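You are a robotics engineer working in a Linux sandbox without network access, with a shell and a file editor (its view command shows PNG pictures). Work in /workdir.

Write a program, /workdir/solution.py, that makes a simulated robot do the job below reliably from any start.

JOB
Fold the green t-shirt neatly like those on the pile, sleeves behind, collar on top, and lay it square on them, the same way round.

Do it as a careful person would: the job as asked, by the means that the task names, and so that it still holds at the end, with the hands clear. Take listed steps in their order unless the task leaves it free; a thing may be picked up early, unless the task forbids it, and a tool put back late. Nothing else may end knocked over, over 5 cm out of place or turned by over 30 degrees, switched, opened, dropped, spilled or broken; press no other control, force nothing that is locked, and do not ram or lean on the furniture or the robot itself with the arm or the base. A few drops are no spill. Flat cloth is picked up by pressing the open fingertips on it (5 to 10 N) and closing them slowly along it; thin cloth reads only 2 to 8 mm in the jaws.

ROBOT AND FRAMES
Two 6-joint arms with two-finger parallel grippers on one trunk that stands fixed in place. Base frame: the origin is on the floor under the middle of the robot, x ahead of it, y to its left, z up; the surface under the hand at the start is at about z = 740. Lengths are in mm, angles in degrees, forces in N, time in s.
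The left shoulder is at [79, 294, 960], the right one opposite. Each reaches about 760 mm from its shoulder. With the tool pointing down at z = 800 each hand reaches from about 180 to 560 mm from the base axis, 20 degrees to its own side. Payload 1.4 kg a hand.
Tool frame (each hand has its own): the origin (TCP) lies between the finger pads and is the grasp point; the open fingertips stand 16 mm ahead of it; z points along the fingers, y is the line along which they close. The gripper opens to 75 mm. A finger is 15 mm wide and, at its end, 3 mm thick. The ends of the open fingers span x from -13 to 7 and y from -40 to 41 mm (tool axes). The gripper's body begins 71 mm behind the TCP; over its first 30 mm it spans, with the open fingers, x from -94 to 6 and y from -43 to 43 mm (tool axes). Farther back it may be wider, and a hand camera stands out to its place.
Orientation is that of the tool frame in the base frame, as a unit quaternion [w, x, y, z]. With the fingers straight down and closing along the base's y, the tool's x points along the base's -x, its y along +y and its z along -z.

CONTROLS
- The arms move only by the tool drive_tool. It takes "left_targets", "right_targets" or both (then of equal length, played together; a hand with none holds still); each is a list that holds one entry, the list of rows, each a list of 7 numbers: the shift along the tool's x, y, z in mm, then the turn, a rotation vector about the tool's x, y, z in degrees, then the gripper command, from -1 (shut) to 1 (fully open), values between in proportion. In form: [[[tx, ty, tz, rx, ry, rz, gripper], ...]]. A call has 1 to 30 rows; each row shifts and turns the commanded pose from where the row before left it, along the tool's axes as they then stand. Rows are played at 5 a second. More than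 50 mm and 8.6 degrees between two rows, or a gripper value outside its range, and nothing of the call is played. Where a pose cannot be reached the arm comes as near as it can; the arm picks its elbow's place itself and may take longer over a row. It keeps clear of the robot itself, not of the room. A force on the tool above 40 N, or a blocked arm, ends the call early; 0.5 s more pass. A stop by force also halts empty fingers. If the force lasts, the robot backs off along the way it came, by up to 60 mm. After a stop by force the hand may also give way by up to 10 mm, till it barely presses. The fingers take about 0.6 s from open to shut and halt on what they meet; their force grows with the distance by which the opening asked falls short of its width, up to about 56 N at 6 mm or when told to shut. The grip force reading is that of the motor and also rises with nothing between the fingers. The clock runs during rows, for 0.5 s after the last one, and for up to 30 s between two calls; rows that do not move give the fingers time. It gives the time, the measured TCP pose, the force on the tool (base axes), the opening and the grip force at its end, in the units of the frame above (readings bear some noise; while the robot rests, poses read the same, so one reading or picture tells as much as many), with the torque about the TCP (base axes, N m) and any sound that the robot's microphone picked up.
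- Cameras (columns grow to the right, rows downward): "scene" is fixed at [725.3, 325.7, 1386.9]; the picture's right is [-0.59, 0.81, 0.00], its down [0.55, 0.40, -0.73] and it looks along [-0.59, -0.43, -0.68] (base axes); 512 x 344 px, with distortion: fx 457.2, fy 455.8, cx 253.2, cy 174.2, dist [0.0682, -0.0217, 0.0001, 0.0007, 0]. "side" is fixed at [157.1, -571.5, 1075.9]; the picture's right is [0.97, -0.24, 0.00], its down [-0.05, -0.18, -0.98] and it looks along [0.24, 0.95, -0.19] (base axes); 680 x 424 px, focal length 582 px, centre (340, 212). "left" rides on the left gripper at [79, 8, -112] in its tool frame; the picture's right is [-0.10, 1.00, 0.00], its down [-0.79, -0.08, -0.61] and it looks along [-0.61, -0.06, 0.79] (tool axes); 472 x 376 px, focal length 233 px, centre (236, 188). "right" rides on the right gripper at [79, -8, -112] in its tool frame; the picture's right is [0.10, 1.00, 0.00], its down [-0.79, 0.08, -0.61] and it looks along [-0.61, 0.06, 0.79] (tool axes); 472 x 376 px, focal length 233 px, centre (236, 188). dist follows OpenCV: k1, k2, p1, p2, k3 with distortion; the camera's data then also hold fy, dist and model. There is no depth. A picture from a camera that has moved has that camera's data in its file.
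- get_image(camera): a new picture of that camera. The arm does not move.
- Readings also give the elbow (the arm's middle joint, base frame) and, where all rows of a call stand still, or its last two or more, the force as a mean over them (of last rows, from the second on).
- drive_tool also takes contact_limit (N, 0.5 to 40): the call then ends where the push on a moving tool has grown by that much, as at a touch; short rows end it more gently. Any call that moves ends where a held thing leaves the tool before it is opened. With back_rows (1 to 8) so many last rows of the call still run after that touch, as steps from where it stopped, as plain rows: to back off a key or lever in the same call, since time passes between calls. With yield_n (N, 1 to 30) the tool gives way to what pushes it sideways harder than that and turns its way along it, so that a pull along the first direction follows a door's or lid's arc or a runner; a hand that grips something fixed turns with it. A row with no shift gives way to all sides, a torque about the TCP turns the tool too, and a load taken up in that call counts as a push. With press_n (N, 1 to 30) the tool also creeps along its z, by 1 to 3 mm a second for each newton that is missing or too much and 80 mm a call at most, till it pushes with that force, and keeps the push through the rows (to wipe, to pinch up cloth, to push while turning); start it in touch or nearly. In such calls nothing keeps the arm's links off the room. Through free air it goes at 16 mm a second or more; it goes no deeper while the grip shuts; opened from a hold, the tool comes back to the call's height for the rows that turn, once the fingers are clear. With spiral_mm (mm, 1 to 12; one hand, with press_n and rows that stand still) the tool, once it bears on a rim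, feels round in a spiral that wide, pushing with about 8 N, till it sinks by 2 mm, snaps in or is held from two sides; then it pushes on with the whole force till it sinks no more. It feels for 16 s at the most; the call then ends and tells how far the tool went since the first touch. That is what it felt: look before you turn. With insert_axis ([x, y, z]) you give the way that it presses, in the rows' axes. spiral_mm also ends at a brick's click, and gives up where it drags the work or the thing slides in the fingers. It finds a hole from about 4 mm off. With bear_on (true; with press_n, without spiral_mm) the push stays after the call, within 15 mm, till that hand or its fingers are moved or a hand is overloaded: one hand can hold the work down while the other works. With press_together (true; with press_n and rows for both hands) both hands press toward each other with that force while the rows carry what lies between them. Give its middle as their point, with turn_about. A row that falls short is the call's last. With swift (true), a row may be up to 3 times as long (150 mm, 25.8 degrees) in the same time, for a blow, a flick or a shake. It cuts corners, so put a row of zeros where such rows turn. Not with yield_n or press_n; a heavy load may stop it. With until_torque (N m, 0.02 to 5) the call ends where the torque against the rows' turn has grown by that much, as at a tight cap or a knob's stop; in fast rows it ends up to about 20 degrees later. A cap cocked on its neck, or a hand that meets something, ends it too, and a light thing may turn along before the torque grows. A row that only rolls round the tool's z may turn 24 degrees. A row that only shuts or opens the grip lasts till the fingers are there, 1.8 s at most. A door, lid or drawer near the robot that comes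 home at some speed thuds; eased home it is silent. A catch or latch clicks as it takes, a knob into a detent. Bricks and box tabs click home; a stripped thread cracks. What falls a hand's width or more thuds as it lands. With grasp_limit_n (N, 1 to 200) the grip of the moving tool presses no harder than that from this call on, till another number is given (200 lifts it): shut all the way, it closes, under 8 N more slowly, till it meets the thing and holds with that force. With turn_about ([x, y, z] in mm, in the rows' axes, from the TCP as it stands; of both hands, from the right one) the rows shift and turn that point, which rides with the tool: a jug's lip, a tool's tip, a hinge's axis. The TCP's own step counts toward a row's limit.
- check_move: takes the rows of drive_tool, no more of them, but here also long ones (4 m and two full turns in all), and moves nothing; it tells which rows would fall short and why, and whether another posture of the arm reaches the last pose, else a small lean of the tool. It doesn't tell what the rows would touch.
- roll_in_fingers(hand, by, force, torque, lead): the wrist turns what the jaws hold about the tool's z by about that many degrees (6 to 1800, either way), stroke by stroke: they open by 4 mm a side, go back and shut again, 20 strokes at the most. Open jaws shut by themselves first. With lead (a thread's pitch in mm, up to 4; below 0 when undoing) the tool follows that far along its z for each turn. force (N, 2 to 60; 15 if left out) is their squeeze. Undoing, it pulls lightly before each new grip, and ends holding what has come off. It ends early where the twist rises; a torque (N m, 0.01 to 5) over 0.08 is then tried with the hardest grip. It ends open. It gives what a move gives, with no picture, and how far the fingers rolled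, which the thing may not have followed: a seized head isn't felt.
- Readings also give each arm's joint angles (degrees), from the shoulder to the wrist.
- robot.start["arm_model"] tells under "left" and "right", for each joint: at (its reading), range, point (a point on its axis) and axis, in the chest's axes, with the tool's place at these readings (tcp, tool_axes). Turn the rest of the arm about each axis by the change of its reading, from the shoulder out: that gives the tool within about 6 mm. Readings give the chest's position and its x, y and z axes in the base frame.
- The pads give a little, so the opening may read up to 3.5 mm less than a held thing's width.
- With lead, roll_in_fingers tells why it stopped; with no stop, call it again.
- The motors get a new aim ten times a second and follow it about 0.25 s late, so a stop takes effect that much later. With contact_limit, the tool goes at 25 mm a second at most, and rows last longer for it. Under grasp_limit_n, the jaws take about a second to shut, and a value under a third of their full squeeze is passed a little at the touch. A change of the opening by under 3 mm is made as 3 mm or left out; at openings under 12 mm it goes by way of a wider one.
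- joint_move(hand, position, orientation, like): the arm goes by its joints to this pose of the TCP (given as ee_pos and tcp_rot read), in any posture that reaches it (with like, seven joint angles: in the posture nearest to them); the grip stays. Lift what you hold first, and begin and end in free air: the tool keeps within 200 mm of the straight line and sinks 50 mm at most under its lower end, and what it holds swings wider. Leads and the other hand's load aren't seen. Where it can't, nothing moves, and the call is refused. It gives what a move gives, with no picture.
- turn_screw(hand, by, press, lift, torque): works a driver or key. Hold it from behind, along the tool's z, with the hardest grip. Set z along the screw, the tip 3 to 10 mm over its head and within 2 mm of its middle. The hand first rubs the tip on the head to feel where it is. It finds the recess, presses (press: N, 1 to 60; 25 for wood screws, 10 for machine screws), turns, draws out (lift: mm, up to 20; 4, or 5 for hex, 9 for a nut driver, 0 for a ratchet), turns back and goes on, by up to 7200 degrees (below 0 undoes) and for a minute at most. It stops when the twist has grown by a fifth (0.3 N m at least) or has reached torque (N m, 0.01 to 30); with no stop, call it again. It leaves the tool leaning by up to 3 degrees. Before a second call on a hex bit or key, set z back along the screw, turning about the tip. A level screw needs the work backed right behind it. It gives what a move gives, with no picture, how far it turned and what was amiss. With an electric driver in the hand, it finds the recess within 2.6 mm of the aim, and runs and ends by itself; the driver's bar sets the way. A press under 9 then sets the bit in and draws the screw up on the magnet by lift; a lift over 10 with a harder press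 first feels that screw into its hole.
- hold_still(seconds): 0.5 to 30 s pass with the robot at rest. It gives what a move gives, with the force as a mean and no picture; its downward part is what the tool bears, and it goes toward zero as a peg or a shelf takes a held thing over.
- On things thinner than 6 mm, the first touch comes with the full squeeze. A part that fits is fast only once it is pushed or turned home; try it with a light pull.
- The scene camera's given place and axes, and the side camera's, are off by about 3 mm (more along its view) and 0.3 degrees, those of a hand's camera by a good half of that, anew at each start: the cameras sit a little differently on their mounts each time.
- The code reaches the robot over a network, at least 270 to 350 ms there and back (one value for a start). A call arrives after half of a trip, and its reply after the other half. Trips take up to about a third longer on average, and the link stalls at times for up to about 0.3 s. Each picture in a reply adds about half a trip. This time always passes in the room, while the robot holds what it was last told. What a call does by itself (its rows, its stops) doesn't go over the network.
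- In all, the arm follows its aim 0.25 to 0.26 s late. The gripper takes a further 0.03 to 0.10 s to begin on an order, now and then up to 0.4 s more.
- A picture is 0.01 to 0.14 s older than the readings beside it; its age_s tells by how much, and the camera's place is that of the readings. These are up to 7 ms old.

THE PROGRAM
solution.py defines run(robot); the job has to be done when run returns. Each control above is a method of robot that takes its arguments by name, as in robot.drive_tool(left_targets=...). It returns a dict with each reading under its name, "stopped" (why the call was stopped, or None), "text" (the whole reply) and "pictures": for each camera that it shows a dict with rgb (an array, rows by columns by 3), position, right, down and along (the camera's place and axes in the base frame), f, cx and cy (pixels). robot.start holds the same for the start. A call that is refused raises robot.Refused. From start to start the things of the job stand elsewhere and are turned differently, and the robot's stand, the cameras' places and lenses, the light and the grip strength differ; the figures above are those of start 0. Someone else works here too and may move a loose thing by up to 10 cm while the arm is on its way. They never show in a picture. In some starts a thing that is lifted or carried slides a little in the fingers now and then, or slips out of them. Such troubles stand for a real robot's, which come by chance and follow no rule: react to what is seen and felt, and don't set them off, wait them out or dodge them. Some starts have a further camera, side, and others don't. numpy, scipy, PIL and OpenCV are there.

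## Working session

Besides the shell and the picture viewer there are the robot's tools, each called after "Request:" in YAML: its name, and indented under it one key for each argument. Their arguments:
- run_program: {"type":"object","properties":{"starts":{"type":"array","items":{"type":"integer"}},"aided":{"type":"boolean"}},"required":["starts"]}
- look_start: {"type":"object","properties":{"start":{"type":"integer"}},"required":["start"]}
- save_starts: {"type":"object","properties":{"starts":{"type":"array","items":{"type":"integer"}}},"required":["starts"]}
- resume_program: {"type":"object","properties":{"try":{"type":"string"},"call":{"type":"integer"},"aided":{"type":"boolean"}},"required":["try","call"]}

Start 0 reads:
clock: 0.0
left_ee_pos: [339.6, 198.1, 971.0]
left_tcp_rot: [-0.001, 0.002, 1.0, -0.004]
left_ft_force: [-0.1, -0.3, -1.5]
left_ft_torque: [-0.05, 0.05, -0.03]
left_finger_gap: 75.0
left_finger_force: 0.0
left_joint angles: [17.2, 14.7, 0.0, 90.0, 75.3, 89.4, 17.0]
left_elbow: [142.9, 273.7, 1215.1]
right_ee_pos: [263.0, -77.9, 998.0]
right_tcp_rot: [0.004, -0.001, 1.0, -0.001]
right_ft_force: [0.7, 0.1, -0.2]
right_ft_torque: [0.0, -0.02, -0.01]
right_finger_gap: 75.0
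right_finger_force: 0.1
right_joint angles: [42.1, 13.1, 0.0, 85.7, 80.9, 90.3, 41.9]
right_elbow: [119.0, -247.0, 1216.9]
chest position: [0.0, -0.0, 960.1]
chest axes: [[1.0, -0.0004, 0.0], [0.0004, 1.0, 0.0], [0.0, 0.0, 1.0]]
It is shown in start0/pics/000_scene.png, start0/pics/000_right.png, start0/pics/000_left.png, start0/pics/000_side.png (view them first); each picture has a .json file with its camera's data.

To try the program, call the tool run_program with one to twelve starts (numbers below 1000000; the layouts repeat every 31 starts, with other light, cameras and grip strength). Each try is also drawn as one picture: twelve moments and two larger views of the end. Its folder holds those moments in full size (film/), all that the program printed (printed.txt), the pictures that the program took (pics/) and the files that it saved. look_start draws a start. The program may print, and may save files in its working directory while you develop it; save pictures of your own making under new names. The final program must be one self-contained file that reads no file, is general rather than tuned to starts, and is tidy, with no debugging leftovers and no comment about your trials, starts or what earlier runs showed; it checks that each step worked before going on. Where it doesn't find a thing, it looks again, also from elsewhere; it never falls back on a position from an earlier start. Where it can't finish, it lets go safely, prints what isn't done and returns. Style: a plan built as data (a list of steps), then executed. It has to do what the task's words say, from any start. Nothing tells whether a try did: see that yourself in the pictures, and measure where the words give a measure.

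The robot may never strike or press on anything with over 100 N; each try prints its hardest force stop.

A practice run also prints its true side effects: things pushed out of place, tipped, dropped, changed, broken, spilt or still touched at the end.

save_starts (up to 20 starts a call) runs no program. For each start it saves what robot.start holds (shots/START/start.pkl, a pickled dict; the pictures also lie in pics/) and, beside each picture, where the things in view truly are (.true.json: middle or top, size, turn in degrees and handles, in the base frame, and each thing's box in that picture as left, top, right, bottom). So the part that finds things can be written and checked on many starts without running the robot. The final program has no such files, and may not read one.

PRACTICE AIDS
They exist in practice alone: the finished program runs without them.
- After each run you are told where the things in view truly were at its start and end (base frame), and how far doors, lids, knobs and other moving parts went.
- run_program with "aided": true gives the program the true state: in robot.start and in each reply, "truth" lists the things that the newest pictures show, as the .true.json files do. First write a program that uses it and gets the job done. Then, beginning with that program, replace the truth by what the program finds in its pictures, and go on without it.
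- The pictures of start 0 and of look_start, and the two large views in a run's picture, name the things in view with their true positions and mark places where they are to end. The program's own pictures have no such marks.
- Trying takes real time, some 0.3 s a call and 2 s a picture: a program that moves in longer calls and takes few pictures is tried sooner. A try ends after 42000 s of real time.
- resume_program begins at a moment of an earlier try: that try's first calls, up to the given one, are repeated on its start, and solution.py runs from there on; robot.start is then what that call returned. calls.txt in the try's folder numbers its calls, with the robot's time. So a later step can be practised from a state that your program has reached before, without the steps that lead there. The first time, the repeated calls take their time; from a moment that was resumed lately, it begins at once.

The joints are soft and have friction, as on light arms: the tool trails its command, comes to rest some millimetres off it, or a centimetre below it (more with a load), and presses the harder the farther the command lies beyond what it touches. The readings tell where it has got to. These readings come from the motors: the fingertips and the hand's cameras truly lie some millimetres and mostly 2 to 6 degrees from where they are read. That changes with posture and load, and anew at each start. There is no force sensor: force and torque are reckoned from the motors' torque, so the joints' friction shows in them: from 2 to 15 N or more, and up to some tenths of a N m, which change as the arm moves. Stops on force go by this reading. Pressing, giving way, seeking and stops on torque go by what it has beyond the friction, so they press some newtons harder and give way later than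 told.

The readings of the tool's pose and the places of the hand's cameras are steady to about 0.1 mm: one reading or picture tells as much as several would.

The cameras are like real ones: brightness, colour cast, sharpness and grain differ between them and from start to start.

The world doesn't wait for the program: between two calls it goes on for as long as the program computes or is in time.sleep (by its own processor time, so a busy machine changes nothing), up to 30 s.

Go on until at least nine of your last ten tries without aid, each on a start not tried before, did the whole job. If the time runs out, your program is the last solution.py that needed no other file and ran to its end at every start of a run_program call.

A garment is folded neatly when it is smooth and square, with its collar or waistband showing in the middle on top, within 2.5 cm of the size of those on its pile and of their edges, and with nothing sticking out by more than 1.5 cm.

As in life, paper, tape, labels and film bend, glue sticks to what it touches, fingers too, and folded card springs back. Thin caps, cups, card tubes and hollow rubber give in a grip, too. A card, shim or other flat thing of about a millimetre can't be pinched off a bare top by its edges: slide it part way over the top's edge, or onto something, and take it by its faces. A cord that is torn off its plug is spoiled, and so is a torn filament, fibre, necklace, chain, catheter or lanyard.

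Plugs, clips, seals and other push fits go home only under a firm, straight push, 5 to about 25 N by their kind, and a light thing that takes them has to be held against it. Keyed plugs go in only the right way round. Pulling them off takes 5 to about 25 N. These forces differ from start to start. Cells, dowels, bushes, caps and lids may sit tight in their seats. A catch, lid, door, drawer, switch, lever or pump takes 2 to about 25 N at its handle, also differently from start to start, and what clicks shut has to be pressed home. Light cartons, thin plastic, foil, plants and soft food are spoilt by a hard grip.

```bash
cd /workdir; ls -laR . | head -50; nproc; free -g; python3 --version
```

```text
.:
total 16
drwxr-xr-x  4 agent agent 4096 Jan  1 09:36 .
drwxr-xr-x 22 root  root  4096 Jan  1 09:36 ..
drwxr-xr-x  2 agent agent 4096 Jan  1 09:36 pics
drwxr-xr-x  3 agent agent 4096 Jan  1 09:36 start0

./pics:
total 8
drwxr-xr-x 2 agent agent 4096 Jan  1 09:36 .
drwxr-xr-x 4 agent agent 4096 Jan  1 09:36 ..

./start0:
total 12
drwxr-xr-x 3 agent agent 4096 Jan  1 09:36 .
drwxr-xr-x 4 agent agent 4096 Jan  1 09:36 ..
drwxr-xr-x 2 agent agent 4096 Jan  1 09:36 pics

./start0/pics:
total 1124
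drwxr-xr-x 2 agent agent   4096 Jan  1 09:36 .
drwxr-xr-x 3 agent agent   4096 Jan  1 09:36 ..
-rw-r--r-- 1 agent agent    197 Jan  1  1970 000_left.json
-rw-r--r-- 1 agent agent 210601 Jan  1  1970 000_left.png
-rw-r--r-- 1 agent agent    195 Jan  1  1970 000_right.json
-rw-r--r-- 1 agent agent 251112 Jan  1  1970 000_right.png
-rw-r--r-- 1 agent agent    274 Jan  1  1970 000_scene.json
-rw-r--r-- 1 agent agent 240462 Jan  1  1970 000_scene.png
-rw-r--r-- 1 agent agent    196 Jan  1  1970 000_side.json
-rw-r--r-- 1 agent agent 414006 Jan  1  1970 000_side.png
2
               total        used        free      shared  buff/cache   available
Mem:               3           0           3           0           0           3
Swap:              0           0           0
Python 3.13.15
```

View /workdir/start0/pics/000_scene.png

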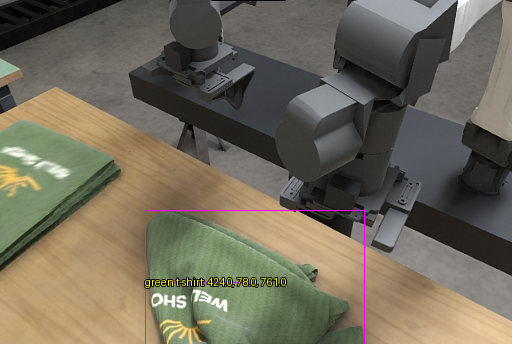

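View /workdir/start0/pics/000_right.png

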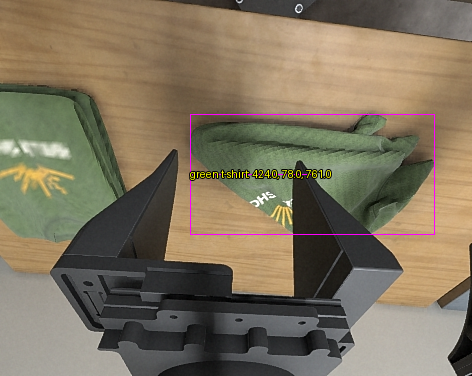

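View /workdir/start0/pics/000_left.png

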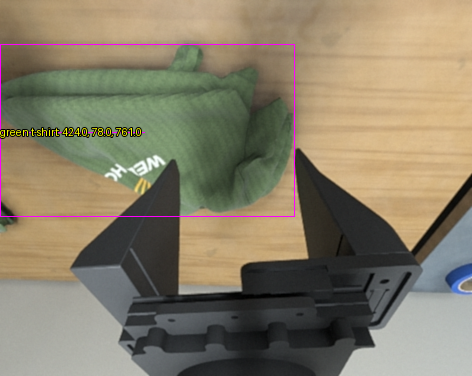

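View /workdir/start0/pics/000_side.png

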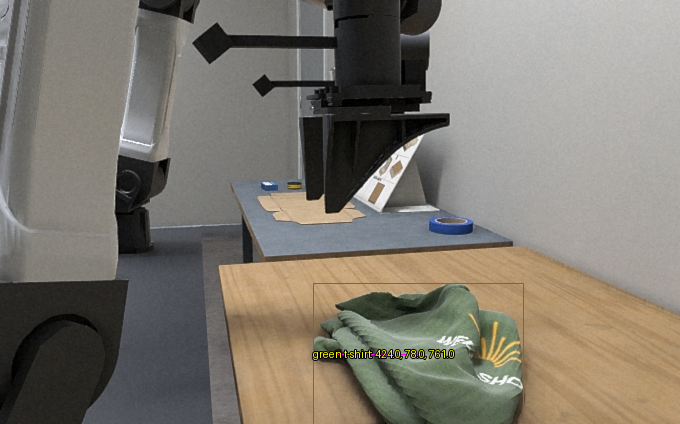

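Request:
save_starts:
  starts: [0,1,2,3,4,5,6,7,8,9,10,11,12,13,14,15,16,17,18,19]

```text
shots/0: start.pkl, pics/000_scene.true.json, pics/000_right.true.json, pics/000_left.true.json, pics/000_side.true.json
shots/1: start.pkl, pics/000_scene.true.json, pics/000_right.true.json, pics/000_left.true.json, pics/000_side.true.json
shots/2: start.pkl, pics/000_scene.true.json, pics/000_right.true.json, pics/000_left.true.json, pics/000_side.true.json
shots/3: start.pkl, pics/000_scene.true.json, pics/000_right.true.json, pics/000_left.true.json, pics/000_side.true.json
shots/4: start.pkl, pics/000_scene.true.json, pics/000_right.true.json, pics/000_left.true.json, pics/000_side.true.json
shots/5: start.pkl, pics/000_scene.true.json, pics/000_right.true.json, pics/000_left.true.json, pics/000_side.true.json
shots/6: start.pkl, pics/000_scene.true.json, pics/000_right.true.json, pics/000_left.true.json, pics/000_side.true.json
shots/7: start.pkl, pics/000_scene.true.json, pics/000_right.true.json, pics/000_left.true.json, pics/000_side.true.json
shots/8: start.pkl, pics/000_scene.true.json, pics/000_right.true.json, pics/000_left.true.json, pics/000_side.true.json
shots/9: start.pkl, pics/000_scene.true.json, pics/000_right.true.json, pics/000_left.true.json, pics/000_side.true.json
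shots/10: start.pkl, pics/000_scene.true.json, pics/000_right.true.json, pics/000_left.true.json, pics/000_side.true.json
shots/11: start.pkl, pics/000_scene.true.json, pics/000_right.true.json, pics/000_left.true.json, pics/000_side.true.json
shots/12: start.pkl, pics/000_scene.true.json, pics/000_right.true.json, pics/000_left.true.json, pics/000_side.true.json
shots/13: start.pkl, pics/000_scene.true.json, pics/000_right.true.json, pics/000_left.true.json, pics/000_side.true.json
shots/14: start.pkl, pics/000_scene.true.json, pics/000_right.true.json, pics/000_left.true.json, pics/000_side.true.json
shots/15: start.pkl, pics/000_scene.true.json, pics/000_right.true.json, pics/000_left.true.json, pics/000_side.true.json
shots/16: start.pkl, pics/000_scene.true.json, pics/000_right.true.json, pics/000_left.true.json, pics/000_side.true.json
shots/17: start.pkl, pics/000_scene.true.json, pics/000_right.true.json, pics/000_left.true.json, pics/000_side.true.json
shots/18: start.pkl, pics/000_scene.true.json, pics/000_right.true.json, pics/000_left.true.json, pics/000_side.true.json
shots/19: start.pkl, pics/000_scene.true.json, pics/000_right.true.json, pics/000_left.true.json, pics/000_side.true.json
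```

```bash
cd /workdir; cat start0/pics/*.json; pip list 2>/dev/null; which gcc g++ cc clang tcc rustc
```

```text
{"position": [261.2, 206.5, 1083.5], "right": [0.101, 0.9948, -0.0095], "down": [0.7879, -0.0741, 0.6113], "along": [0.6074, -0.0693, -0.7914], "f": 233.4, "cx": 236.0, "cy": 188.0, "age_s": 0.023}{"position": [183.8, -85.7, 1109.8], "right": [-0.0997, 0.995, -0.001], "down": [0.7824, 0.0791, 0.6179], "along": [0.6148, 0.0608, -0.7863], "f": 233.4, "cx": 236.0, "cy": 188.0, "age_s": 0.025}{"position": [725.3, 325.7, 1386.9], "right": [-0.5907, 0.8069, 0.0], "down": [0.5507, 0.4031, -0.7309], "along": [-0.5898, -0.4317, -0.6824], "f": 457.2, "cx": 253.2, "cy": 174.2, "fy": 455.8, "dist": [0.0682, -0.0217, 0.0001, 0.0007, 0], "model": "radial", "age_s": 0.055}{"position": [157.1, -571.5, 1075.9], "right": [0.9702, -0.2423, 0.0], "down": [-0.0458, -0.1833, -0.982], "along": [0.2379, 0.9527, -0.1889], "f": 582.5, "cx": 340.0, "cy": 212.0, "age_s": 0.047}which: no gcc in (/usr/local/sbin:/usr/local/bin:/usr/sbin:/usr/bin:/sbin:/bin)
which: no g++ in (/usr/local/sbin:/usr/local/bin:/usr/sbin:/usr/bin:/sbin:/bin)
which: no cc in (/usr/local/sbin:/usr/local/bin:/usr/sbin:/usr/bin:/sbin:/bin)
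which: no clang in (/usr/local/sbin:/usr/local/bin:/usr/sbin:/usr/bin:/sbin:/bin)
which: no tcc in (/usr/local/sbin:/usr/local/bin:/usr/sbin:/usr/bin:/sbin:/bin)
which: no rustc in (/usr/local/sbin:/usr/local/bin:/usr/sbin:/usr/bin:/sbin:/bin)
```

Request:
save_starts:
  starts: [20,21,22,23,24,25,26,27,28,29,30]

```text
shots/20: start.pkl, pics/000_scene.true.json, pics/000_right.true.json, pics/000_left.true.json, pics/000_side.true.json
shots/21: start.pkl, pics/000_scene.true.json, pics/000_right.true.json, pics/000_left.true.json, pics/000_side.true.json
shots/22: start.pkl, pics/000_scene.true.json, pics/000_right.true.json, pics/000_left.true.json, pics/000_side.true.json
shots/23: start.pkl, pics/000_scene.true.json, pics/000_right.true.json, pics/000_left.true.json, pics/000_side.true.json
shots/24: start.pkl, pics/000_scene.true.json, pics/000_right.true.json, pics/000_left.true.json, pics/000_side.true.json
shots/25: start.pkl, pics/000_scene.true.json, pics/000_right.true.json, pics/000_left.true.json, pics/000_side.true.json
shots/26: start.pkl, pics/000_scene.true.json, pics/000_right.true.json, pics/000_left.true.json, pics/000_side.true.json
shots/27: start.pkl, pics/000_scene.true.json, pics/000_right.true.json, pics/000_left.true.json, pics/000_side.true.json
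shots/28: start.pkl, pics/000_scene.true.json, pics/000_right.true.json, pics/000_left.true.json, pics/000_side.true.json
shots/29: start.pkl, pics/000_scene.true.json, pics/000_right.true.json, pics/000_left.true.json, pics/000_side.true.json
shots/30: start.pkl, pics/000_scene.true.json, pics/000_right.true.json, pics/000_left.true.json, pics/000_side.true.json
```

```bash
cd /workdir; python3 -c "
import pickle,pprint
s=pickle.load(open('shots/0/start.pkl','rb'))
for k,v in s.items():
    if k=='pictures':
        for c,p in v.items(): print(c,{a:(b if a!='rgb' else b.shape) for a,b in p.items()})
    else: print(k,v)
"; cat shots/0/pics/*.true.json; python3 -c "
import importlib.metadata as m
for d in m.distributions(): print(d.metadata['Name'],d.version)"
```

```text
stopped None
text clock: 0.0
left_ee_pos: [339.6, 198.1, 971.0]
left_tcp_rot: [-0.001, 0.002, 1.0, -0.004]
left_ft_force: [-0.1, -0.3, -1.5]
left_ft_torque: [-0.05, 0.05, -0.03]
left_finger_gap: 75.0
left_finger_force: 0.0
left_joint angles: [17.2, 14.7, 0.0, 90.0, 75.3, 89.4, 17.0]
left_elbow: [142.9, 273.7, 1215.1]
right_ee_pos: [263.0, -77.9, 998.0]
right_tcp_rot: [0.004, -0.001, 1.0, -0.001]
right_ft_force: [0.7, 0.1, -0.2]
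right_ft_torque: [0.0, -0.02, -0.01]
right_finger_gap: 75.0
right_finger_force: 0.1
right_joint angles: [42.1, 13.1, 0.0, 85.7, 80.9, 90.3, 41.9]
right_elbow: [119.0, -247.0, 1216.9]
chest position: [0.0, -0.0, 960.1]
chest axes: [[1.0, -0.0004, 0.0], [0.0004, 1.0, 0.0], [0.0, 0.0, 1.0]]
clock 0.0
left_ee_pos [339.6, 198.1, 971.0]
left_tcp_rot [-0.001, 0.002, 1.0, -0.004]
left_ft_force [-0.1, -0.3, -1.5]
left_ft_torque [-0.05, 0.05, -0.03]
left_finger_gap 75.0
left_finger_force 0.0
left_joint angles [17.2, 14.7, 0.0, 90.0, 75.3, 89.4, 17.0]
left_elbow [142.9, 273.7, 1215.1]
right_ee_pos [263.0, -77.9, 998.0]
right_tcp_rot [0.004, -0.001, 1.0, -0.001]
right_ft_force [0.7, 0.1, -0.2]
right_ft_torque [0.0, -0.02, -0.01]
right_finger_gap 75.0
right_finger_force 0.1
right_joint angles [42.1, 13.1, 0.0, 85.7, 80.9, 90.3, 41.9]
right_elbow [119.0, -247.0, 1216.9]
chest position [0.0, -0.0, 960.1]
chest axes [[1.0, -0.0004, 0.0], [0.0004, 1.0, 0.0], [0.0, 0.0, 1.0]]
scene {'position': array([ 725.3,  325.7, 1386.9]), 'right': array([-0.5907,  0.8069,  0.    ]), 'down': array([ 0.5507,  0.4031, -0.7309]), 'along': array([-0.5898, -0.4317, -0.6824]), 'f': 457.2, 'cx': 253.2, 'cy': 174.2, 'fy': 455.8, 'dist': array([ 0.0682, -0.0217,  0.0001,  0.0007,  0.    ]), 'model': 'radial', 'age_s': 0.055, 'rgb': (344, 512, 3)}
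right {'position': array([ 183.8,  -85.7, 1109.8]), 'right': array([-0.0997,  0.995 , -0.001 ]), 'down': array([0.7824, 0.0791, 0.6179]), 'along': array([ 0.6148,  0.0608, -0.7863]), 'f': 233.4, 'cx': 236.0, 'cy': 188.0, 'age_s': 0.025, 'rgb': (376, 472, 3)}
left {'position': array([ 261.2,  206.5, 1083.5]), 'right': array([ 0.101 ,  0.9948, -0.0095]), 'down': array([ 0.7879, -0.0741,  0.6113]), 'along': array([ 0.6074, -0.0693, -0.7914]), 'f': 233.4, 'cx': 236.0, 'cy': 188.0, 'age_s': 0.023, 'rgb': (376, 472, 3)}
side {'position': array([ 157.1, -571.5, 1075.9]), 'right': array([ 0.9702, -0.2423,  0.    ]), 'down': array([-0.0458, -0.1833, -0.982 ]), 'along': array([ 0.2379,  0.9527, -0.1889]), 'f': 582.5, 'cx': 340.0, 'cy': 212.0, 'age_s': 0.047, 'rgb': (424, 680, 3)}
arm_model {'left': {'at': [17.21, 14.67, 0.0, 90.01, 75.27, 89.44, 17.03], 'range': [[-148.0, 173.0], [-88.0, 118.0], [0.0, 0.0], [2.0, 175.0], [-88.0, 88.0], [2.0, 178.0], [-118.0, 118.0]], 'point': [[60.0, 300.0, -40.9], [79.1, 294.1, 0.0], [79.1, 294.1, 0.0], [142.9, 274.3, 255.4], [383.9, 199.7, 251.3], [421.7, 188.0, 177.4], [383.9, 199.3, 142.1]], 'axis': [[0.0, 0.0, -1.0], [0.2959, 0.9552, 0.0], [0.0, 0.0, 0.0], [0.2959, 0.9552, 0.0], [0.2959, 0.9552, 0.0], [0.9552, -0.2959, 0.0008], [0.0021, 0.0095, 1.0]], 'slides': [False, False, False, False, False, False, False], 'tcp': [339.6, 198.2, 11.1], 'tool_axes': [[-1.0, 0.0032, 0.002], [0.0031, 1.0, -0.0096], [-0.0021, -0.0095, -1.0]]}, 'right': {'at': [42.1, 13.1, 0.0, 85.74, 80.88, 90.32, 41.94], 'range': [[-148.0, 173.0], [-88.0, 118.0], [0.0, 0.0], [2.0, 175.0], [-88.0, 88.0], [2.0, 178.0], [-118.0, 118.0]], 'point': [[60.0, -300.0, -40.9], [74.8, -286.6, 0.0], [74.8, -286.6, 0.0], [119.2, -246.5, 257.1], [305.7, -78.0, 278.8], [335.3, -51.3, 205.0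], [306.2, -77.8, 169.5]], 'axis': [[0.0, 0.0, 1.0], [-0.6704, 0.742, 0.0], [0.0, 0.0, 0.0], [-0.6704, 0.742, 0.0], [-0.6704, 0.742, 0.0], [-0.742, -0.6704, -0.0049], [0.0074, -0.0009, -1.0]], 'slides': [False, False, False, False, False, False, False], 'tcp': [263.2, -78.0, 38.1], 'tool_axes': [[-1.0, -0.0028, -0.0074], [-0.0028, 1.0, -0.0009], [0.0074, -0.0009, -1.0]]}}
{"time_s": 0.0, "things": [{"name": "green t-shirt", "centre": [424.0, 78.0, 761.0], "corners": [[355.0, -146.0, 750.0], [509.0, -30.0, 753.0], [542.0, 249.0, 741.0], [332.0, 219.0, 746.0]], "top_z": 818.0, "own_corners": [[334.0, 193.0, 741.0], [448.0, 83.0, 745.0], [302.0, 122.0, 744.0], [417.0, 260.0, 741.0]], "lies_open": 0.24, "neck": [537.0, 116.0, 741.0], "box": [0, 44, 294, 216]}]}{"time_s": 0.0, "things": [{"name": "green t-shirt", "centre": [424.0, 78.0, 761.0], "corners": [[355.0, -146.0, 750.0], [509.0, -30.0, 753.0], [542.0, 249.0, 741.0], [332.0, 219.0, 746.0]], "top_z": 818.0, "own_corners": [[334.0, 193.0, 741.0], [448.0, 83.0, 745.0], [302.0, 122.0, 744.0], [417.0, 260.0, 741.0]], "lies_open": 0.24, "neck": [537.0, 116.0, 741.0], "box": [190, 114, 434, 234]}]}{"time_s": 0.0, "things": [{"name": "green t-shirt", "centre": [424.0, 78.0, 761.0], "corners": [[355.0, -146.0, 750.0], [509.0, -30.0, 753.0], [542.0, 249.0, 741.0], [332.0, 219.0, 746.0]], "top_z": 818.0, "own_corners": [[334.0, 193.0, 741.0], [448.0, 83.0, 745.0], [302.0, 122.0, 744.0], [417.0, 260.0, 741.0]], "lies_open": 0.24, "neck": [537.0, 116.0, 741.0], "box": [145, 210, 364, 349]}]}{"time_s": 0.0, "things": [{"name": "green t-shirt", "centre": [424.0, 78.0, 761.0], "corners": [[355.0, -146.0, 750.0], [509.0, -30.0, 753.0], [542.0, 249.0, 741.0], [332.0, 219.0, 746.0]], "top_z": 818.0, "own_corners": [[334.0, 193.0, 741.0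], [448.0, 83.0, 745.0], [302.0, 122.0, 744.0], [417.0, 260.0, 741.0]], "lies_open": 0.24, "neck": [537.0, 116.0, 741.0], "box": [313, 283, 523, 424]}]}opencv-python-headless 4.12.0.88
PyOpenGL 3.1.10
scipy 1.16.1
pillow 12.3.0
fsspec 2024.12.0
numpy 2.3.5
absl-py 2.2.2
glfw 2.10.0
mujoco 3.10.0
etils 1.12.0
typing_extensions 4.15.0
importlib_resources 6.4.4
zipp 3.21.0
```

```bash
mkdir -p /workdir/tools /workdir/v; cd /workdir; cat > tools/mont.py <<'E'
import sys,cv2,numpy as np
def mont(files,cols,out,scale=1.0,labels=None):
    ims=[cv2.imread(f) if isinstance(f,str) else f for f in files]
    ims=[cv2.resize(i,None,fx=scale,fy=scale,interpolation=cv2.INTER_AREA if scale<1 else cv2.INTER_CUBIC) for i in ims]
    h=max(i.shape[0] for i in ims);w=max(i.shape[1] for i in ims)
    rows=(len(ims)+cols-1)//cols
    M=np.zeros((rows*h,cols*w,3),np.uint8)
    for k,i in enumerate(ims):
        if i.ndim==2: i=cv2.cvtColor(i,cv2.COLOR_GRAY2BGR)
        i=i.copy()
        l=labels[k] if labels else (files[k].split('/')[-1][:-4] if isinstance(files[k],str) else str(k))
        cv2.putText(i,l,(3,14),0,0.5,(0,0,0),3);cv2.putText(i,l,(3,14),0,0.5,(0,255,255),1)
        M[k//cols*h:k//cols*h+i.shape[0],k%cols*w:k%cols*w+i.shape[1]]=i
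    cv2.imwrite(out,M)
if __name__=='__main__':
    mont(sys.argv[4:],int(sys.argv[2]),sys.argv[1],float(sys.argv[3]))
E
python3 -c "
import sys;sys.path.insert(0,'tools')
from mont import mont
mont([f'shots/{i}/pics/000_scene.png' for i in range(31)],6,'v/a.png',0.62,[str(i) for i in range(31)])
mont([f'shots/{i}/pics/000_right.png' for i in range(31)],6,'v/b.png',0.62,[str(i) for i in range(31)])
import json,pickle
for i in range(31):
    s=pickle.load(open(f'shots/{i}/start.pkl','rb'))
    t=json.load(open(f'shots/{i}/pics/000_left.true.json'))
    print(i,s['left_ee_pos'],s['right_ee_pos'],s['chest position'],s['pictures']['scene']['position'],s['pictures']['scene']['along'],s['pictures']['scene']['rgb'].shape,s['pictures']['left']['rgb'].shape,s['pictures']['left']['f'],[(x['name'],x['centre'],x.get('lies_open')) for x in t['things']])
"
```

```text
0 [339.6, 198.1, 971.0] [263.0, -77.9, 998.0] [0.0, -0.0, 960.1] [ 725.3  325.7 1386.9] [-0.5898 -0.4317 -0.6824] (344, 512, 3) (376, 472, 3) 233.4 [('green t-shirt', [424.0, 78.0, 761.0], 0.24)]
1 [291.6, 162.7, 1010.3] [310.3, -120.3, 1000.7] [-0.2, -0.0, 960.1] [ 141.   554.  1293.7] [ 0.2342 -0.8028 -0.5483] (344, 512, 3) (376, 472, 3) 233.4 [('green t-shirt', [406.0, 56.0, 761.0], 0.24), ('folded green t-shirt', [423.0, -490.0, 769.0], None)]
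2 [298.1, 151.2, 1005.4] [268.9, -51.4, 971.3] [0.1, -0.2, 960.1] [ 421.  -463.8 1367.9] [-0.1515  0.7735 -0.6154] (344, 512, 3) (376, 472, 3) 233.4 [('green t-shirt', [455.0, 87.0, 761.0], 0.24), ('folded green t-shirt', [462.0, -370.0, 769.0], None), ('folded green t-shirt', [466.0, -371.0, 749.0], None)]
3 [311.4, 118.1, 971.6] [296.9, -154.2, 971.8] [0.0, -0.1, 960.1] [ 645.2 -238.6 1486.1] [-0.4612  0.3634 -0.8095] (344, 512, 3) (376, 472, 3) 233.4 [('green t-shirt', [458.0, 9.0, 761.0], 0.24), ('folded green t-shirt', [451.0, -436.0, 769.0], None), ('folded green t-shirt', [452.0, -428.0, 749.0], None)]
4 [261.3, 82.7, 1015.4] [300.5, -141.5, 995.4] [0.0, 0.2, 960.2] [ 473.4 -482.4 1373.4] [-0.3052  0.6886 -0.6578] (344, 512, 3) (376, 472, 3) 233.4 [('green t-shirt', [377.0, 16.0, 761.0], 0.24), ('folded green t-shirt', [439.0, -482.0, 769.0], None), ('folded green t-shirt', [441.0, -470.0, 749.0], None)]
5 [294.6, 157.6, 1020.5] [321.6, -88.4, 972.4] [0.1, 0.1, 960.1] [ 464.1  588.7 1293.1] [-0.2558 -0.7963 -0.5481] (344, 512, 3) (376, 472, 3) 233.4 [('green t-shirt', [442.0, 91.0, 761.0], 0.24), ('folded green t-shirt', [495.0, -450.0, 769.0], None), ('folded green t-shirt', [499.0, -446.0, 749.0], None)]
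6 [264.1, 76.3, 1013.0] [327.1, -221.0, 971.4] [-0.1, 0.2, 959.9] [ 702.  -102.9 1497.5] [-0.5819  0.1352 -0.802 ] (344, 512, 3) (376, 472, 3) 233.4 [('green t-shirt', [434.0, 30.0, 761.0], 0.24), ('folded green t-shirt', [454.0, -556.0, 769.0], None), ('folded green t-shirt', [458.0, -559.0, 749.0], None)]
7 [265.9, 57.6, 1004.4] [298.3, -149.2, 971.1] [-0.1, 0.0, 960.1] [ 661.9 -180.  1453.3] [-0.5915  0.2322 -0.7722] (344, 512, 3) (376, 472, 3) 233.4 [('green t-shirt', [358.0, -4.0, 761.0], 0.24), ('folded green t-shirt', [482.0, -489.0, 769.0], None), ('folded green t-shirt', [485.0, -477.0, 749.0], None)]
8 [267.5, 56.3, 1014.2] [291.7, -162.1, 1013.6] [-0.1, 0.1, 960.0] [ 700.   -37.8 1445.8] [-0.6383  0.0088 -0.7697] (344, 512, 3) (376, 472, 3) 233.4 [('green t-shirt', [389.0, -13.0, 761.0], 0.24)]
9 [305.3, 132.4, 971.1] [310.5, -121.0, 971.6] [-0.0, 0.1, 960.0] [ 754.6  106.5 1425.3] [-0.6555 -0.1649 -0.737 ] (344, 512, 3) (376, 472, 3) 233.4 [('green t-shirt', [399.0, -26.0, 761.0], 0.24), ('folded green t-shirt', [484.0, -427.0, 769.0], None), ('folded green t-shirt', [485.0, -420.0, 749.0], None)]
10 [311.8, 116.7, 971.5] [295.4, -155.5, 971.1] [0.1, -0.0, 960.0] [ 532.6 -521.7 1326.5] [-0.3602  0.7188 -0.5946] (344, 512, 3) (376, 472, 3) 233.4 [('green t-shirt', [438.0, -28.0, 761.0], 0.24), ('folded green t-shirt', [505.0, -499.0, 769.0], None), ('folded green t-shirt', [510.0, -499.0, 749.0], None)]
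11 [270.0, 45.8, 971.8] [353.1, -223.9, 971.4] [-0.1, -0.0, 959.9] [ 802.   273.7 1307.2] [-0.6484 -0.4879 -0.5845] (344, 512, 3) (376, 472, 3) 233.4 [('green t-shirt', [506.0, -82.0, 761.0], 0.24), ('folded green t-shirt', [461.0, -612.0, 769.0], None)]
12 [312.4, 114.9, 996.6] [315.8, -105.5, 971.3] [-0.0, -0.1, 960.0] [ 693.2 -379.7 1293.6] [-0.6033  0.5698 -0.558 ] (344, 512, 3) (376, 472, 3) 233.4 [('green t-shirt', [407.0, 17.0, 761.0], 0.24), ('folded green t-shirt', [495.0, -426.0, 769.0], None), ('folded green t-shirt', [498.0, -416.0, 749.0], None)]
13 [333.2, 213.8, 971.0] [313.0, -115.4, 971.8] [0.1, 0.1, 960.1] [ 694.4   18.2 1445. ] [-0.6423  0.042  -0.7653] (344, 512, 3) (376, 472, 3) 233.4 [('green t-shirt', [369.0, 40.0, 761.0], 0.24), ('folded green t-shirt', [508.0, -455.0, 769.0], None), ('folded green t-shirt', [509.0, -447.0, 749.0], None)]
14 [353.5, 225.9, 971.7] [318.6, -97.4, 971.6] [0.0, 0.1, 959.9] [ 688.9  -76.3 1430.3] [-0.632   0.19   -0.7513] (344, 512, 3) (376, 472, 3) 233.4 [('green t-shirt', [376.0, 50.0, 761.0], 0.24), ('folded green t-shirt', [405.0, -431.0, 769.0], None), ('folded green t-shirt', [409.0, -420.0, 749.0], None)]
15 [322.6, 228.7, 970.8] [256.7, -97.1, 1018.5] [0.0, 0.1, 959.9] [ 577.5  328.3 1458.9] [-0.4535 -0.444  -0.7728] (344, 512, 3) (376, 472, 3) 233.4 [('green t-shirt', [364.0, 48.0, 761.0], 0.24), ('folded green t-shirt', [477.0, -406.0, 769.0], None), ('folded green t-shirt', [479.0, -395.0, 749.0], None)]
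16 [268.5, 51.8, 999.1] [302.9, -251.9, 1029.6] [-0.1, 0.1, 960.0] [ 475.9  368.4 1377. ] [-0.3024 -0.6653 -0.6825] (344, 512, 3) (376, 472, 3) 233.4 [('green t-shirt', [411.0, -57.0, 761.0], 0.24)]
17 [300.3, 147.3, 970.5] [294.7, -156.2, 971.2] [0.1, -0.1, 960.0] [ 769.8  168.1 1437.7] [-0.6184 -0.2354 -0.7497] (344, 512, 3) (376, 472, 3) 233.4 [('green t-shirt', [491.0, 13.0, 761.0], 0.24), ('folded green t-shirt', [544.0, -422.0, 769.0], None), ('folded green t-shirt', [546.0, -411.0, 749.0], None)]
18 [296.1, 153.9, 971.7] [256.9, -87.8, 1008.1] [0.1, -0.0, 960.0] [ 742.5  179.7 1466.4] [-0.5715 -0.2066 -0.7942] (344, 512, 3) (376, 472, 3) 233.4 [('green t-shirt', [439.0, 131.0, 761.0], 0.24)]
19 [328.9, 220.2, 970.8] [266.0, -65.2, 970.8] [0.1, -0.1, 960.0] [ 682.5   90.5 1457.5] [-0.616  -0.0127 -0.7877] (344, 512, 3) (376, 472, 3) 233.4 [('green t-shirt', [390.0, 89.0, 761.0], 0.24), ('folded green t-shirt', [379.0, -349.0, 769.0], None), ('folded green t-shirt', [384.0, -344.0, 749.0], None)]
20 [291.5, 161.3, 1013.6] [315.4, -111.3, 971.7] [0.1, -0.1, 959.9] [ 724.   308.2 1327.1] [-0.6642 -0.4002 -0.6314] (344, 512, 3) (376, 472, 3) 233.4 [('green t-shirt', [355.0, 61.0, 761.0], 0.24)]
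21 [317.0, 98.3, 972.1] [300.9, -144.8, 971.3] [-0.1, -0.0, 959.8] [ 598.2  323.5 1425.5] [-0.4137 -0.5161 -0.75  ] (344, 512, 3) (376, 472, 3) 233.4 [('green t-shirt', [429.0, -30.0, 761.0], 0.24), ('folded green t-shirt', [473.0, -454.0, 769.0], None), ('folded green t-shirt', [478.0, -455.0, 749.0], None)]
22 [267.4, 58.6, 971.7] [326.0, -220.8, 970.8] [-0.1, -0.2, 959.9] [ 152.1 -649.2 1262.9] [ 0.1653  0.8874 -0.4303] (344, 512, 3) (376, 472, 3) 233.4 [('green t-shirt', [380.0, -19.0, 761.0], 0.24), ('folded green t-shirt', [431.0, -467.0, 769.0], None), ('folded green t-shirt', [435.0, -464.0, 749.0], None)]
23 [257.3, 88.7, 993.4] [299.6, -138.6, 971.4] [-0.1, -0.1, 959.9] [ 284.5  542.2 1329.1] [ 0.0661 -0.8209 -0.5672] (344, 512, 3) (376, 472, 3) 233.4 [('green t-shirt', [493.0, 41.0, 761.0], 0.24), ('folded green t-shirt', [549.0, -432.0, 769.0], None), ('folded green t-shirt', [551.0, -419.0, 749.0], None)]
24 [314.7, 238.6, 1024.6] [268.5, -55.0, 1003.7] [-0.0, 0.0, 960.1] [ 722.   378.6 1326.5] [-0.6691 -0.3824 -0.6373] (344, 512, 3) (376, 472, 3) 233.4 [('green t-shirt', [347.0, 154.0, 761.0], 0.24), ('folded green t-shirt', [443.0, -401.0, 769.0], None)]
25 [302.1, 138.7, 996.6] [262.5, -80.5, 1006.4] [0.1, 0.0, 960.0] [ 760.    75.8 1474.7] [-0.597  -0.1027 -0.7957] (344, 512, 3) (376, 472, 3) 233.4 [('green t-shirt', [492.0, 54.0, 761.0], 0.24)]
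26 [269.5, 50.2, 971.5] [288.8, -167.4, 1027.8] [0.0, 0.1, 959.9] [ 757.6 -107.2 1469.1] [-0.6081  0.051  -0.7922] (344, 512, 3) (376, 472, 3) 233.4 [('green t-shirt', [483.0, -79.0, 761.0], 0.24)]
27 [331.8, 216.3, 971.1] [317.8, -104.2, 971.4] [0.1, 0.1, 960.0] [ 705.   282.5 1462.9] [-0.4995 -0.3737 -0.7816] (344, 512, 3) (376, 472, 3) 233.4 [('green t-shirt', [459.0, 71.0, 761.0], 0.24)]
28 [262.8, 70.3, 971.9] [344.7, -255.2, 992.5] [0.1, 0.0, 960.2] [ 600.9  366.6 1338.7] [-0.4635 -0.6394 -0.6135] (344, 512, 3) (376, 472, 3) 233.4 [('green t-shirt', [438.0, -93.0, 761.0], 0.24), ('folded green t-shirt', [426.0, -602.0, 769.0], None), ('folded green t-shirt', [431.0, -601.0, 749.0], None)]
29 [312.5, 114.1, 971.3] [258.2, -86.5, 1010.9] [-0.2, 0.1, 959.9] [ 720.5 -220.9 1399.2] [-0.6038  0.3166 -0.7315] (344, 512, 3) (376, 472, 3) 233.4 [('green t-shirt', [414.0, 71.0, 761.0], 0.24)]
30 [256.9, 88.6, 999.3] [314.8, -108.1, 971.6] [0.0, 0.0, 960.1] [ 238.8  574.8 1266. ] [ 0.1302 -0.8816 -0.4536] (344, 512, 3) (376, 472, 3) 233.4 [('green t-shirt', [497.0, -3.0, 761.0], 0.24)]
```

View /workdir/v/a.png

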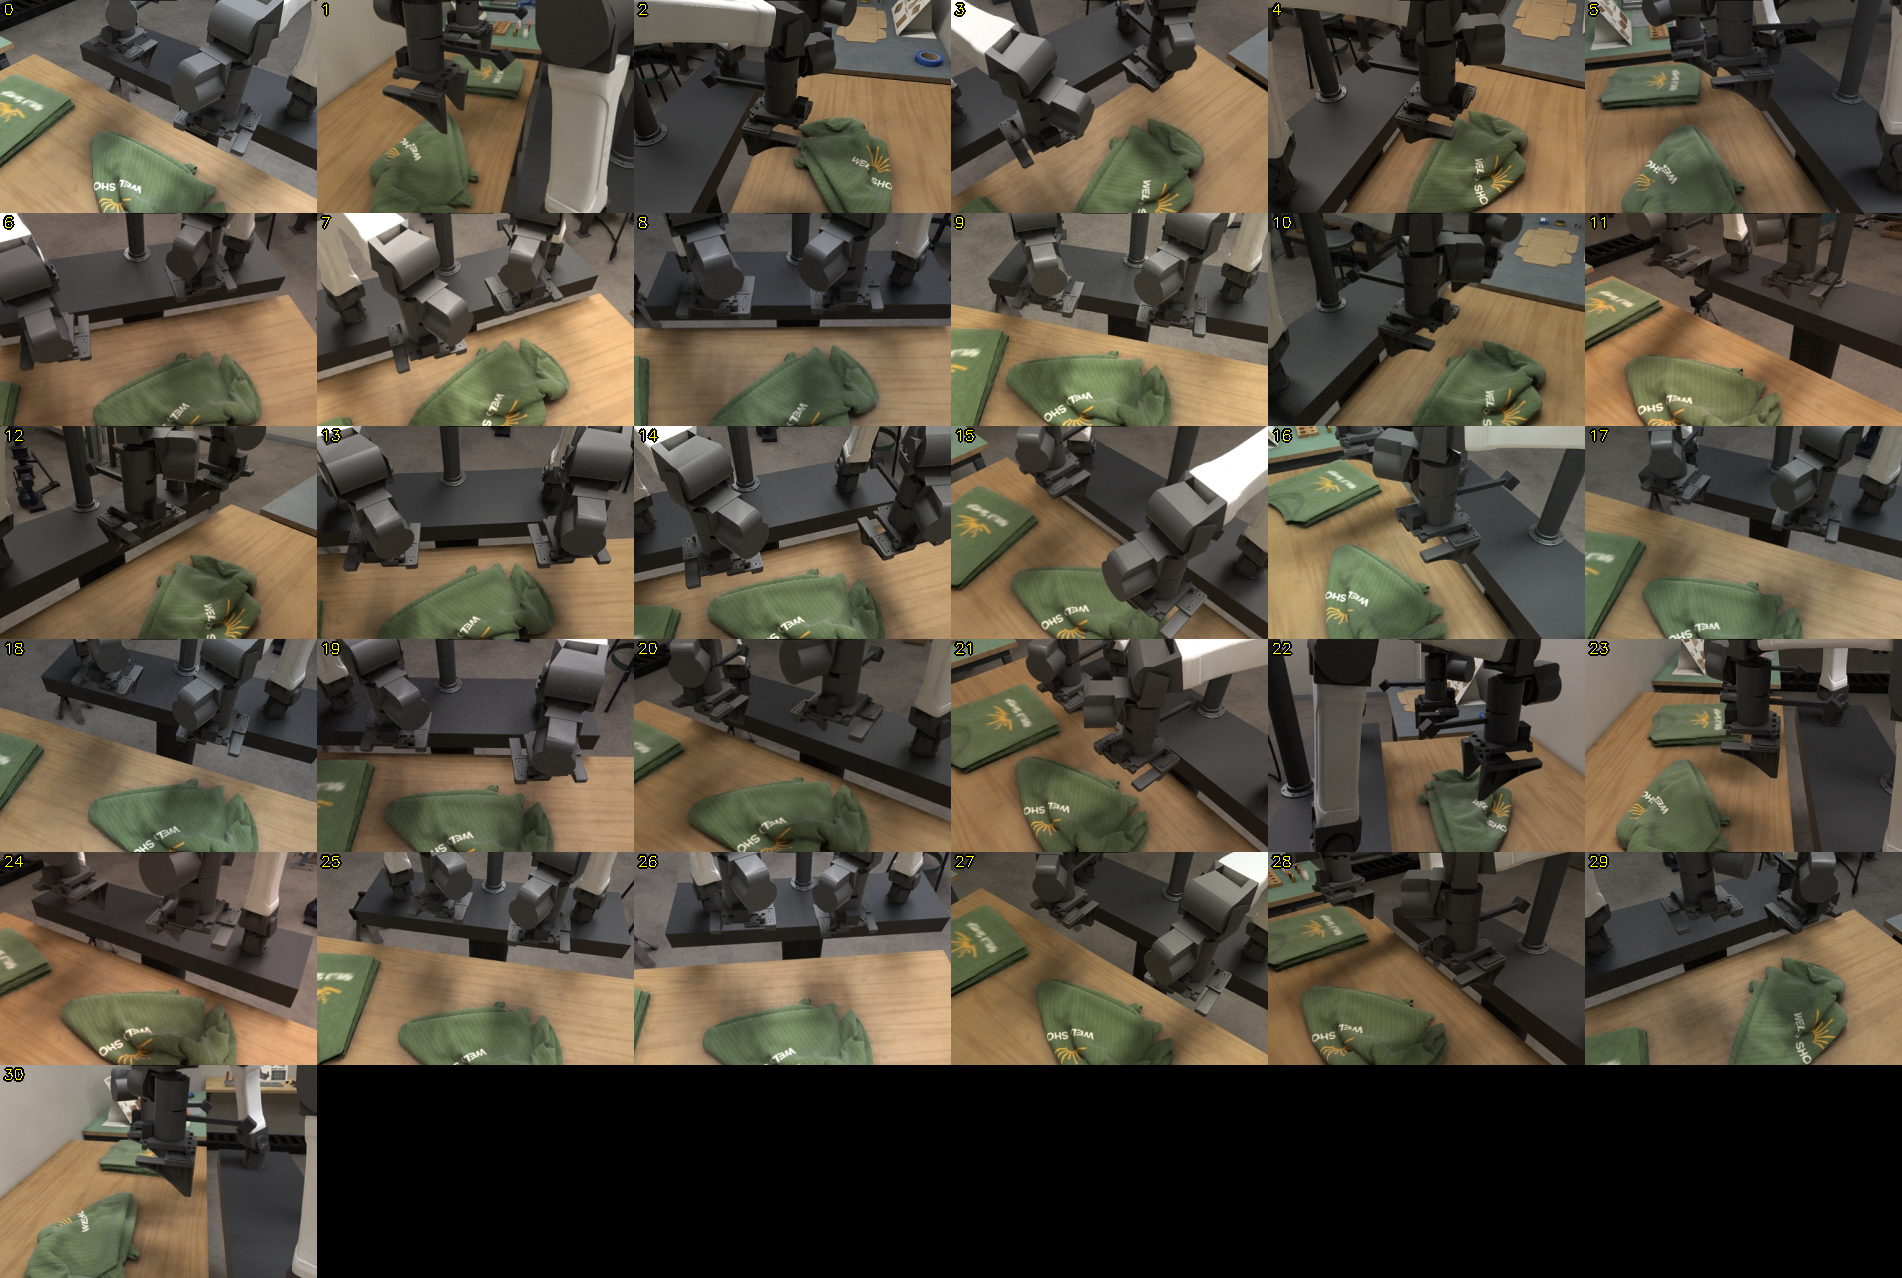

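View /workdir/v/b.png

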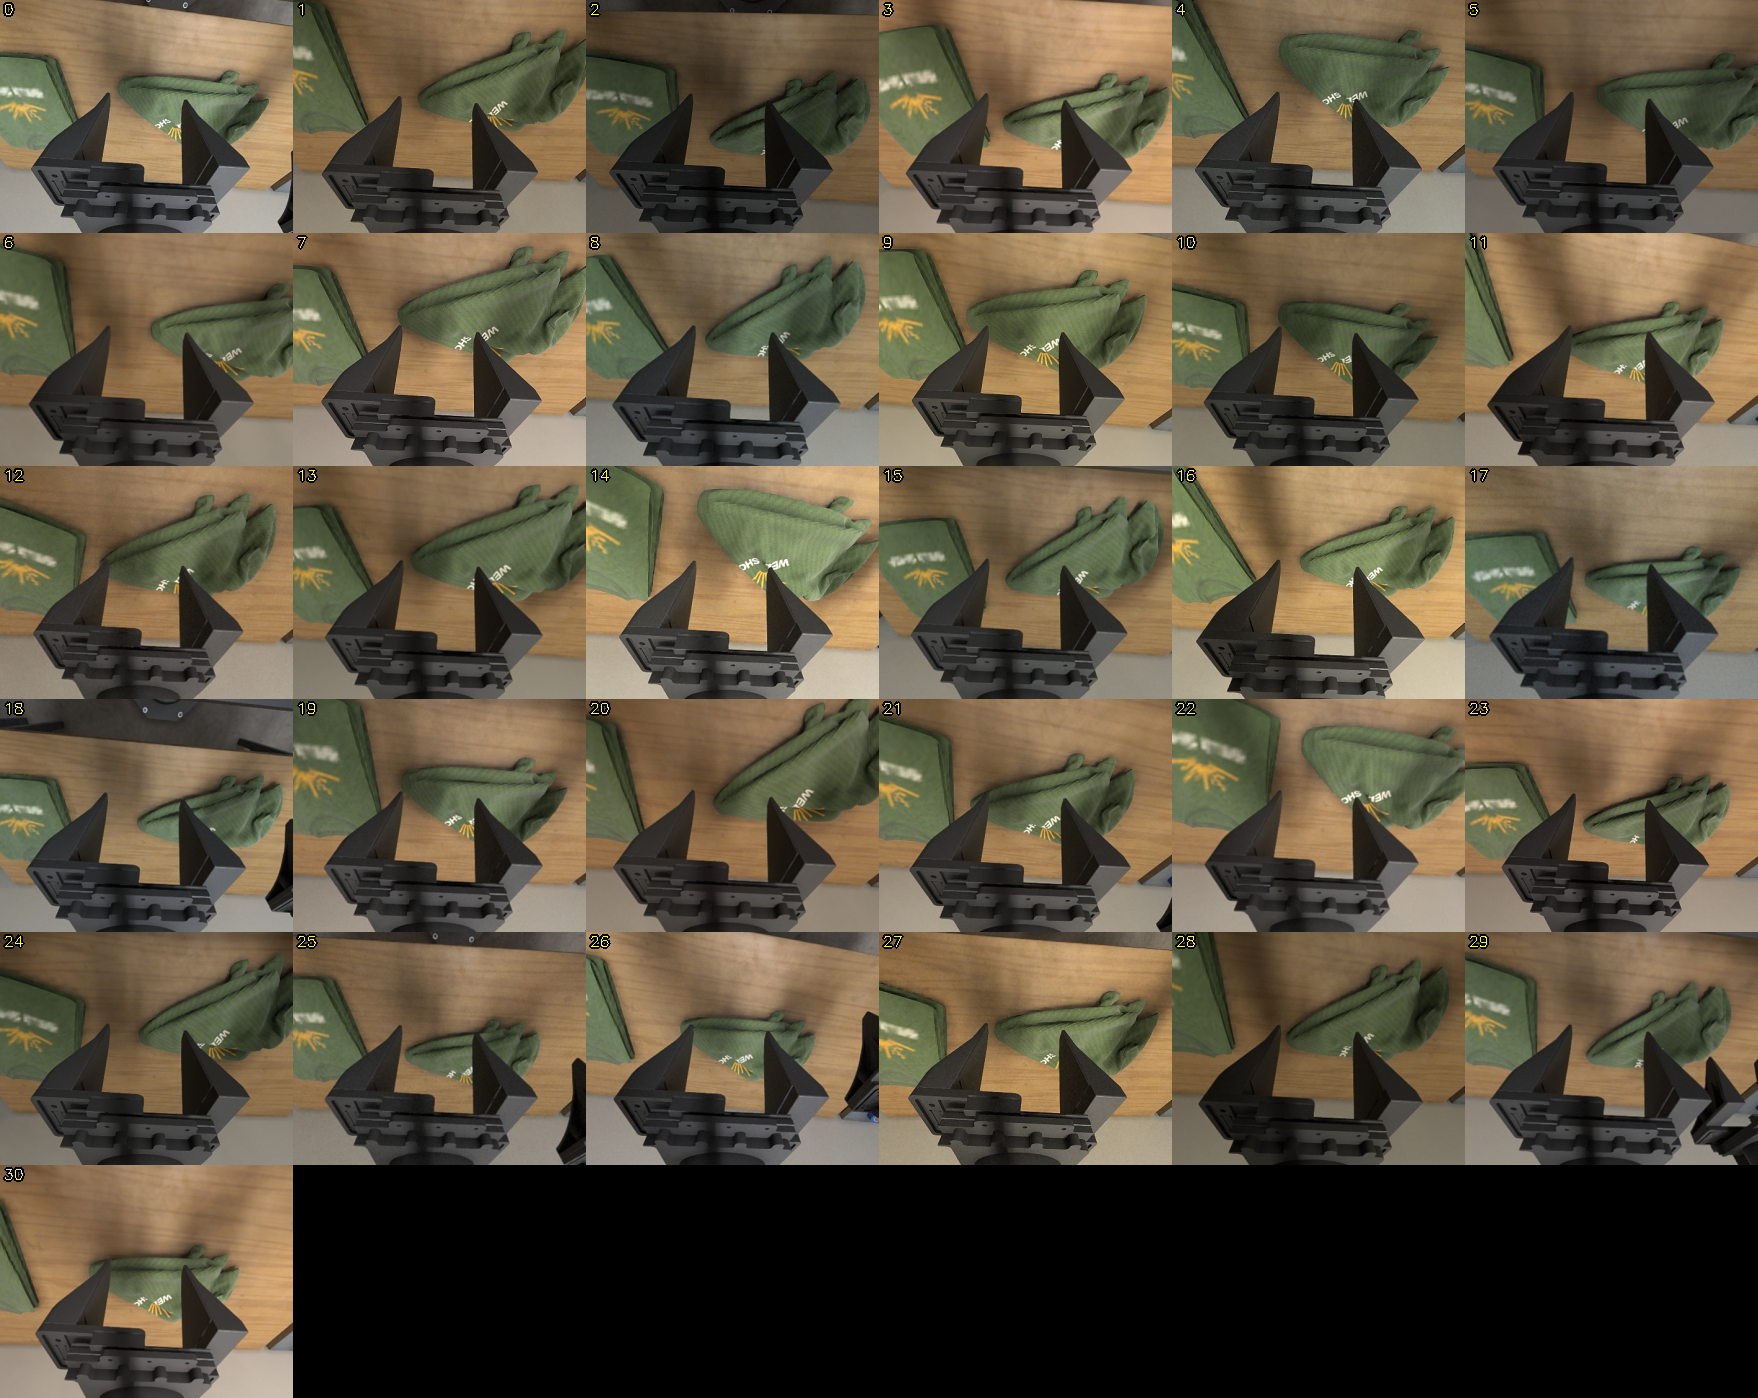

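```bash
cd /workdir; python3 -c "
import json,pickle,glob,numpy as np
for i in range(31):
    T={}
    for f in glob.glob(f'shots/{i}/pics/*.true.json'):
        for x in json.load(open(f))['things']:
            x.pop('box');T[x['name']+str(x['centre'][2])]=x
    if i<4:
        for k,x in T.items(): print(i,x)
    else:
        for k,x in T.items():
            c=np.array(x['corners'])
            print(i,k,x['centre'],'turn',np.degrees(np.arctan2(*(c[1]-c[0])[1::-1])).round(1),np.linalg.norm(c-np.roll(c,1,0),axis=1).round(0))
"
```

```text
0 {'name': 'green t-shirt', 'centre': [424.0, 78.0, 761.0], 'corners': [[355.0, -146.0, 750.0], [509.0, -30.0, 753.0], [542.0, 249.0, 741.0], [332.0, 219.0, 746.0]], 'top_z': 818.0, 'own_corners': [[334.0, 193.0, 741.0], [448.0, 83.0, 745.0], [302.0, 122.0, 744.0], [417.0, 260.0, 741.0]], 'lies_open': 0.24, 'neck': [537.0, 116.0, 741.0]}Traceback (most recent call last):
  File "<string>", line 7, in <module>
    x.pop('box');T[x['name']+str(x['centre'][2])]=x
    ~~~~~^^^^^^^
KeyError: 'box'
```

Request:
look_start:
  start: 5

```text
clock: 0.0
left_ee_pos: [294.6, 157.6, 1020.5]
left_tcp_rot: [0.001, 0.0, 1.0, -0.004]
left_ft_force: [0.2, 1.1, -0.2]
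left_ft_torque: [0.03, 0.02, -0.02]
left_finger_gap: 74.9
left_finger_force: 0.0
left_joint angles: [26.9, 9.3, 0.0, 85.2, 85.2, 89.7, 26.9]
left_elbow: [116.0, 272.0, 1220.8]
right_ee_pos: [321.6, -88.4, 972.4]
right_tcp_rot: [0.003, -0.003, 1.0, 0.007]
right_ft_force: [1.1, 0.6, 0.1]
right_ft_torque: [0.0, 0.0, 0.02]
right_finger_gap: 74.9
right_finger_force: 0.1
right_joint angles: [34.5, 21.4, 0.0, 80.7, 77.1, 89.5, 34.2]
right_elbow: [156.0, -233.9, 1205.9]
chest position: [0.1, 0.1, 960.1]
chest axes: [[1.0, 0.0, 0.0], [0.0, 1.0, 0.0], [0.0, 0.0, 1.0]]
pictures: runs/003_start5/pics/000_scene.png, runs/003_start5/pics/000_right.png, runs/003_start5/pics/000_left.png, runs/003_start5/pics/000_side.png
```

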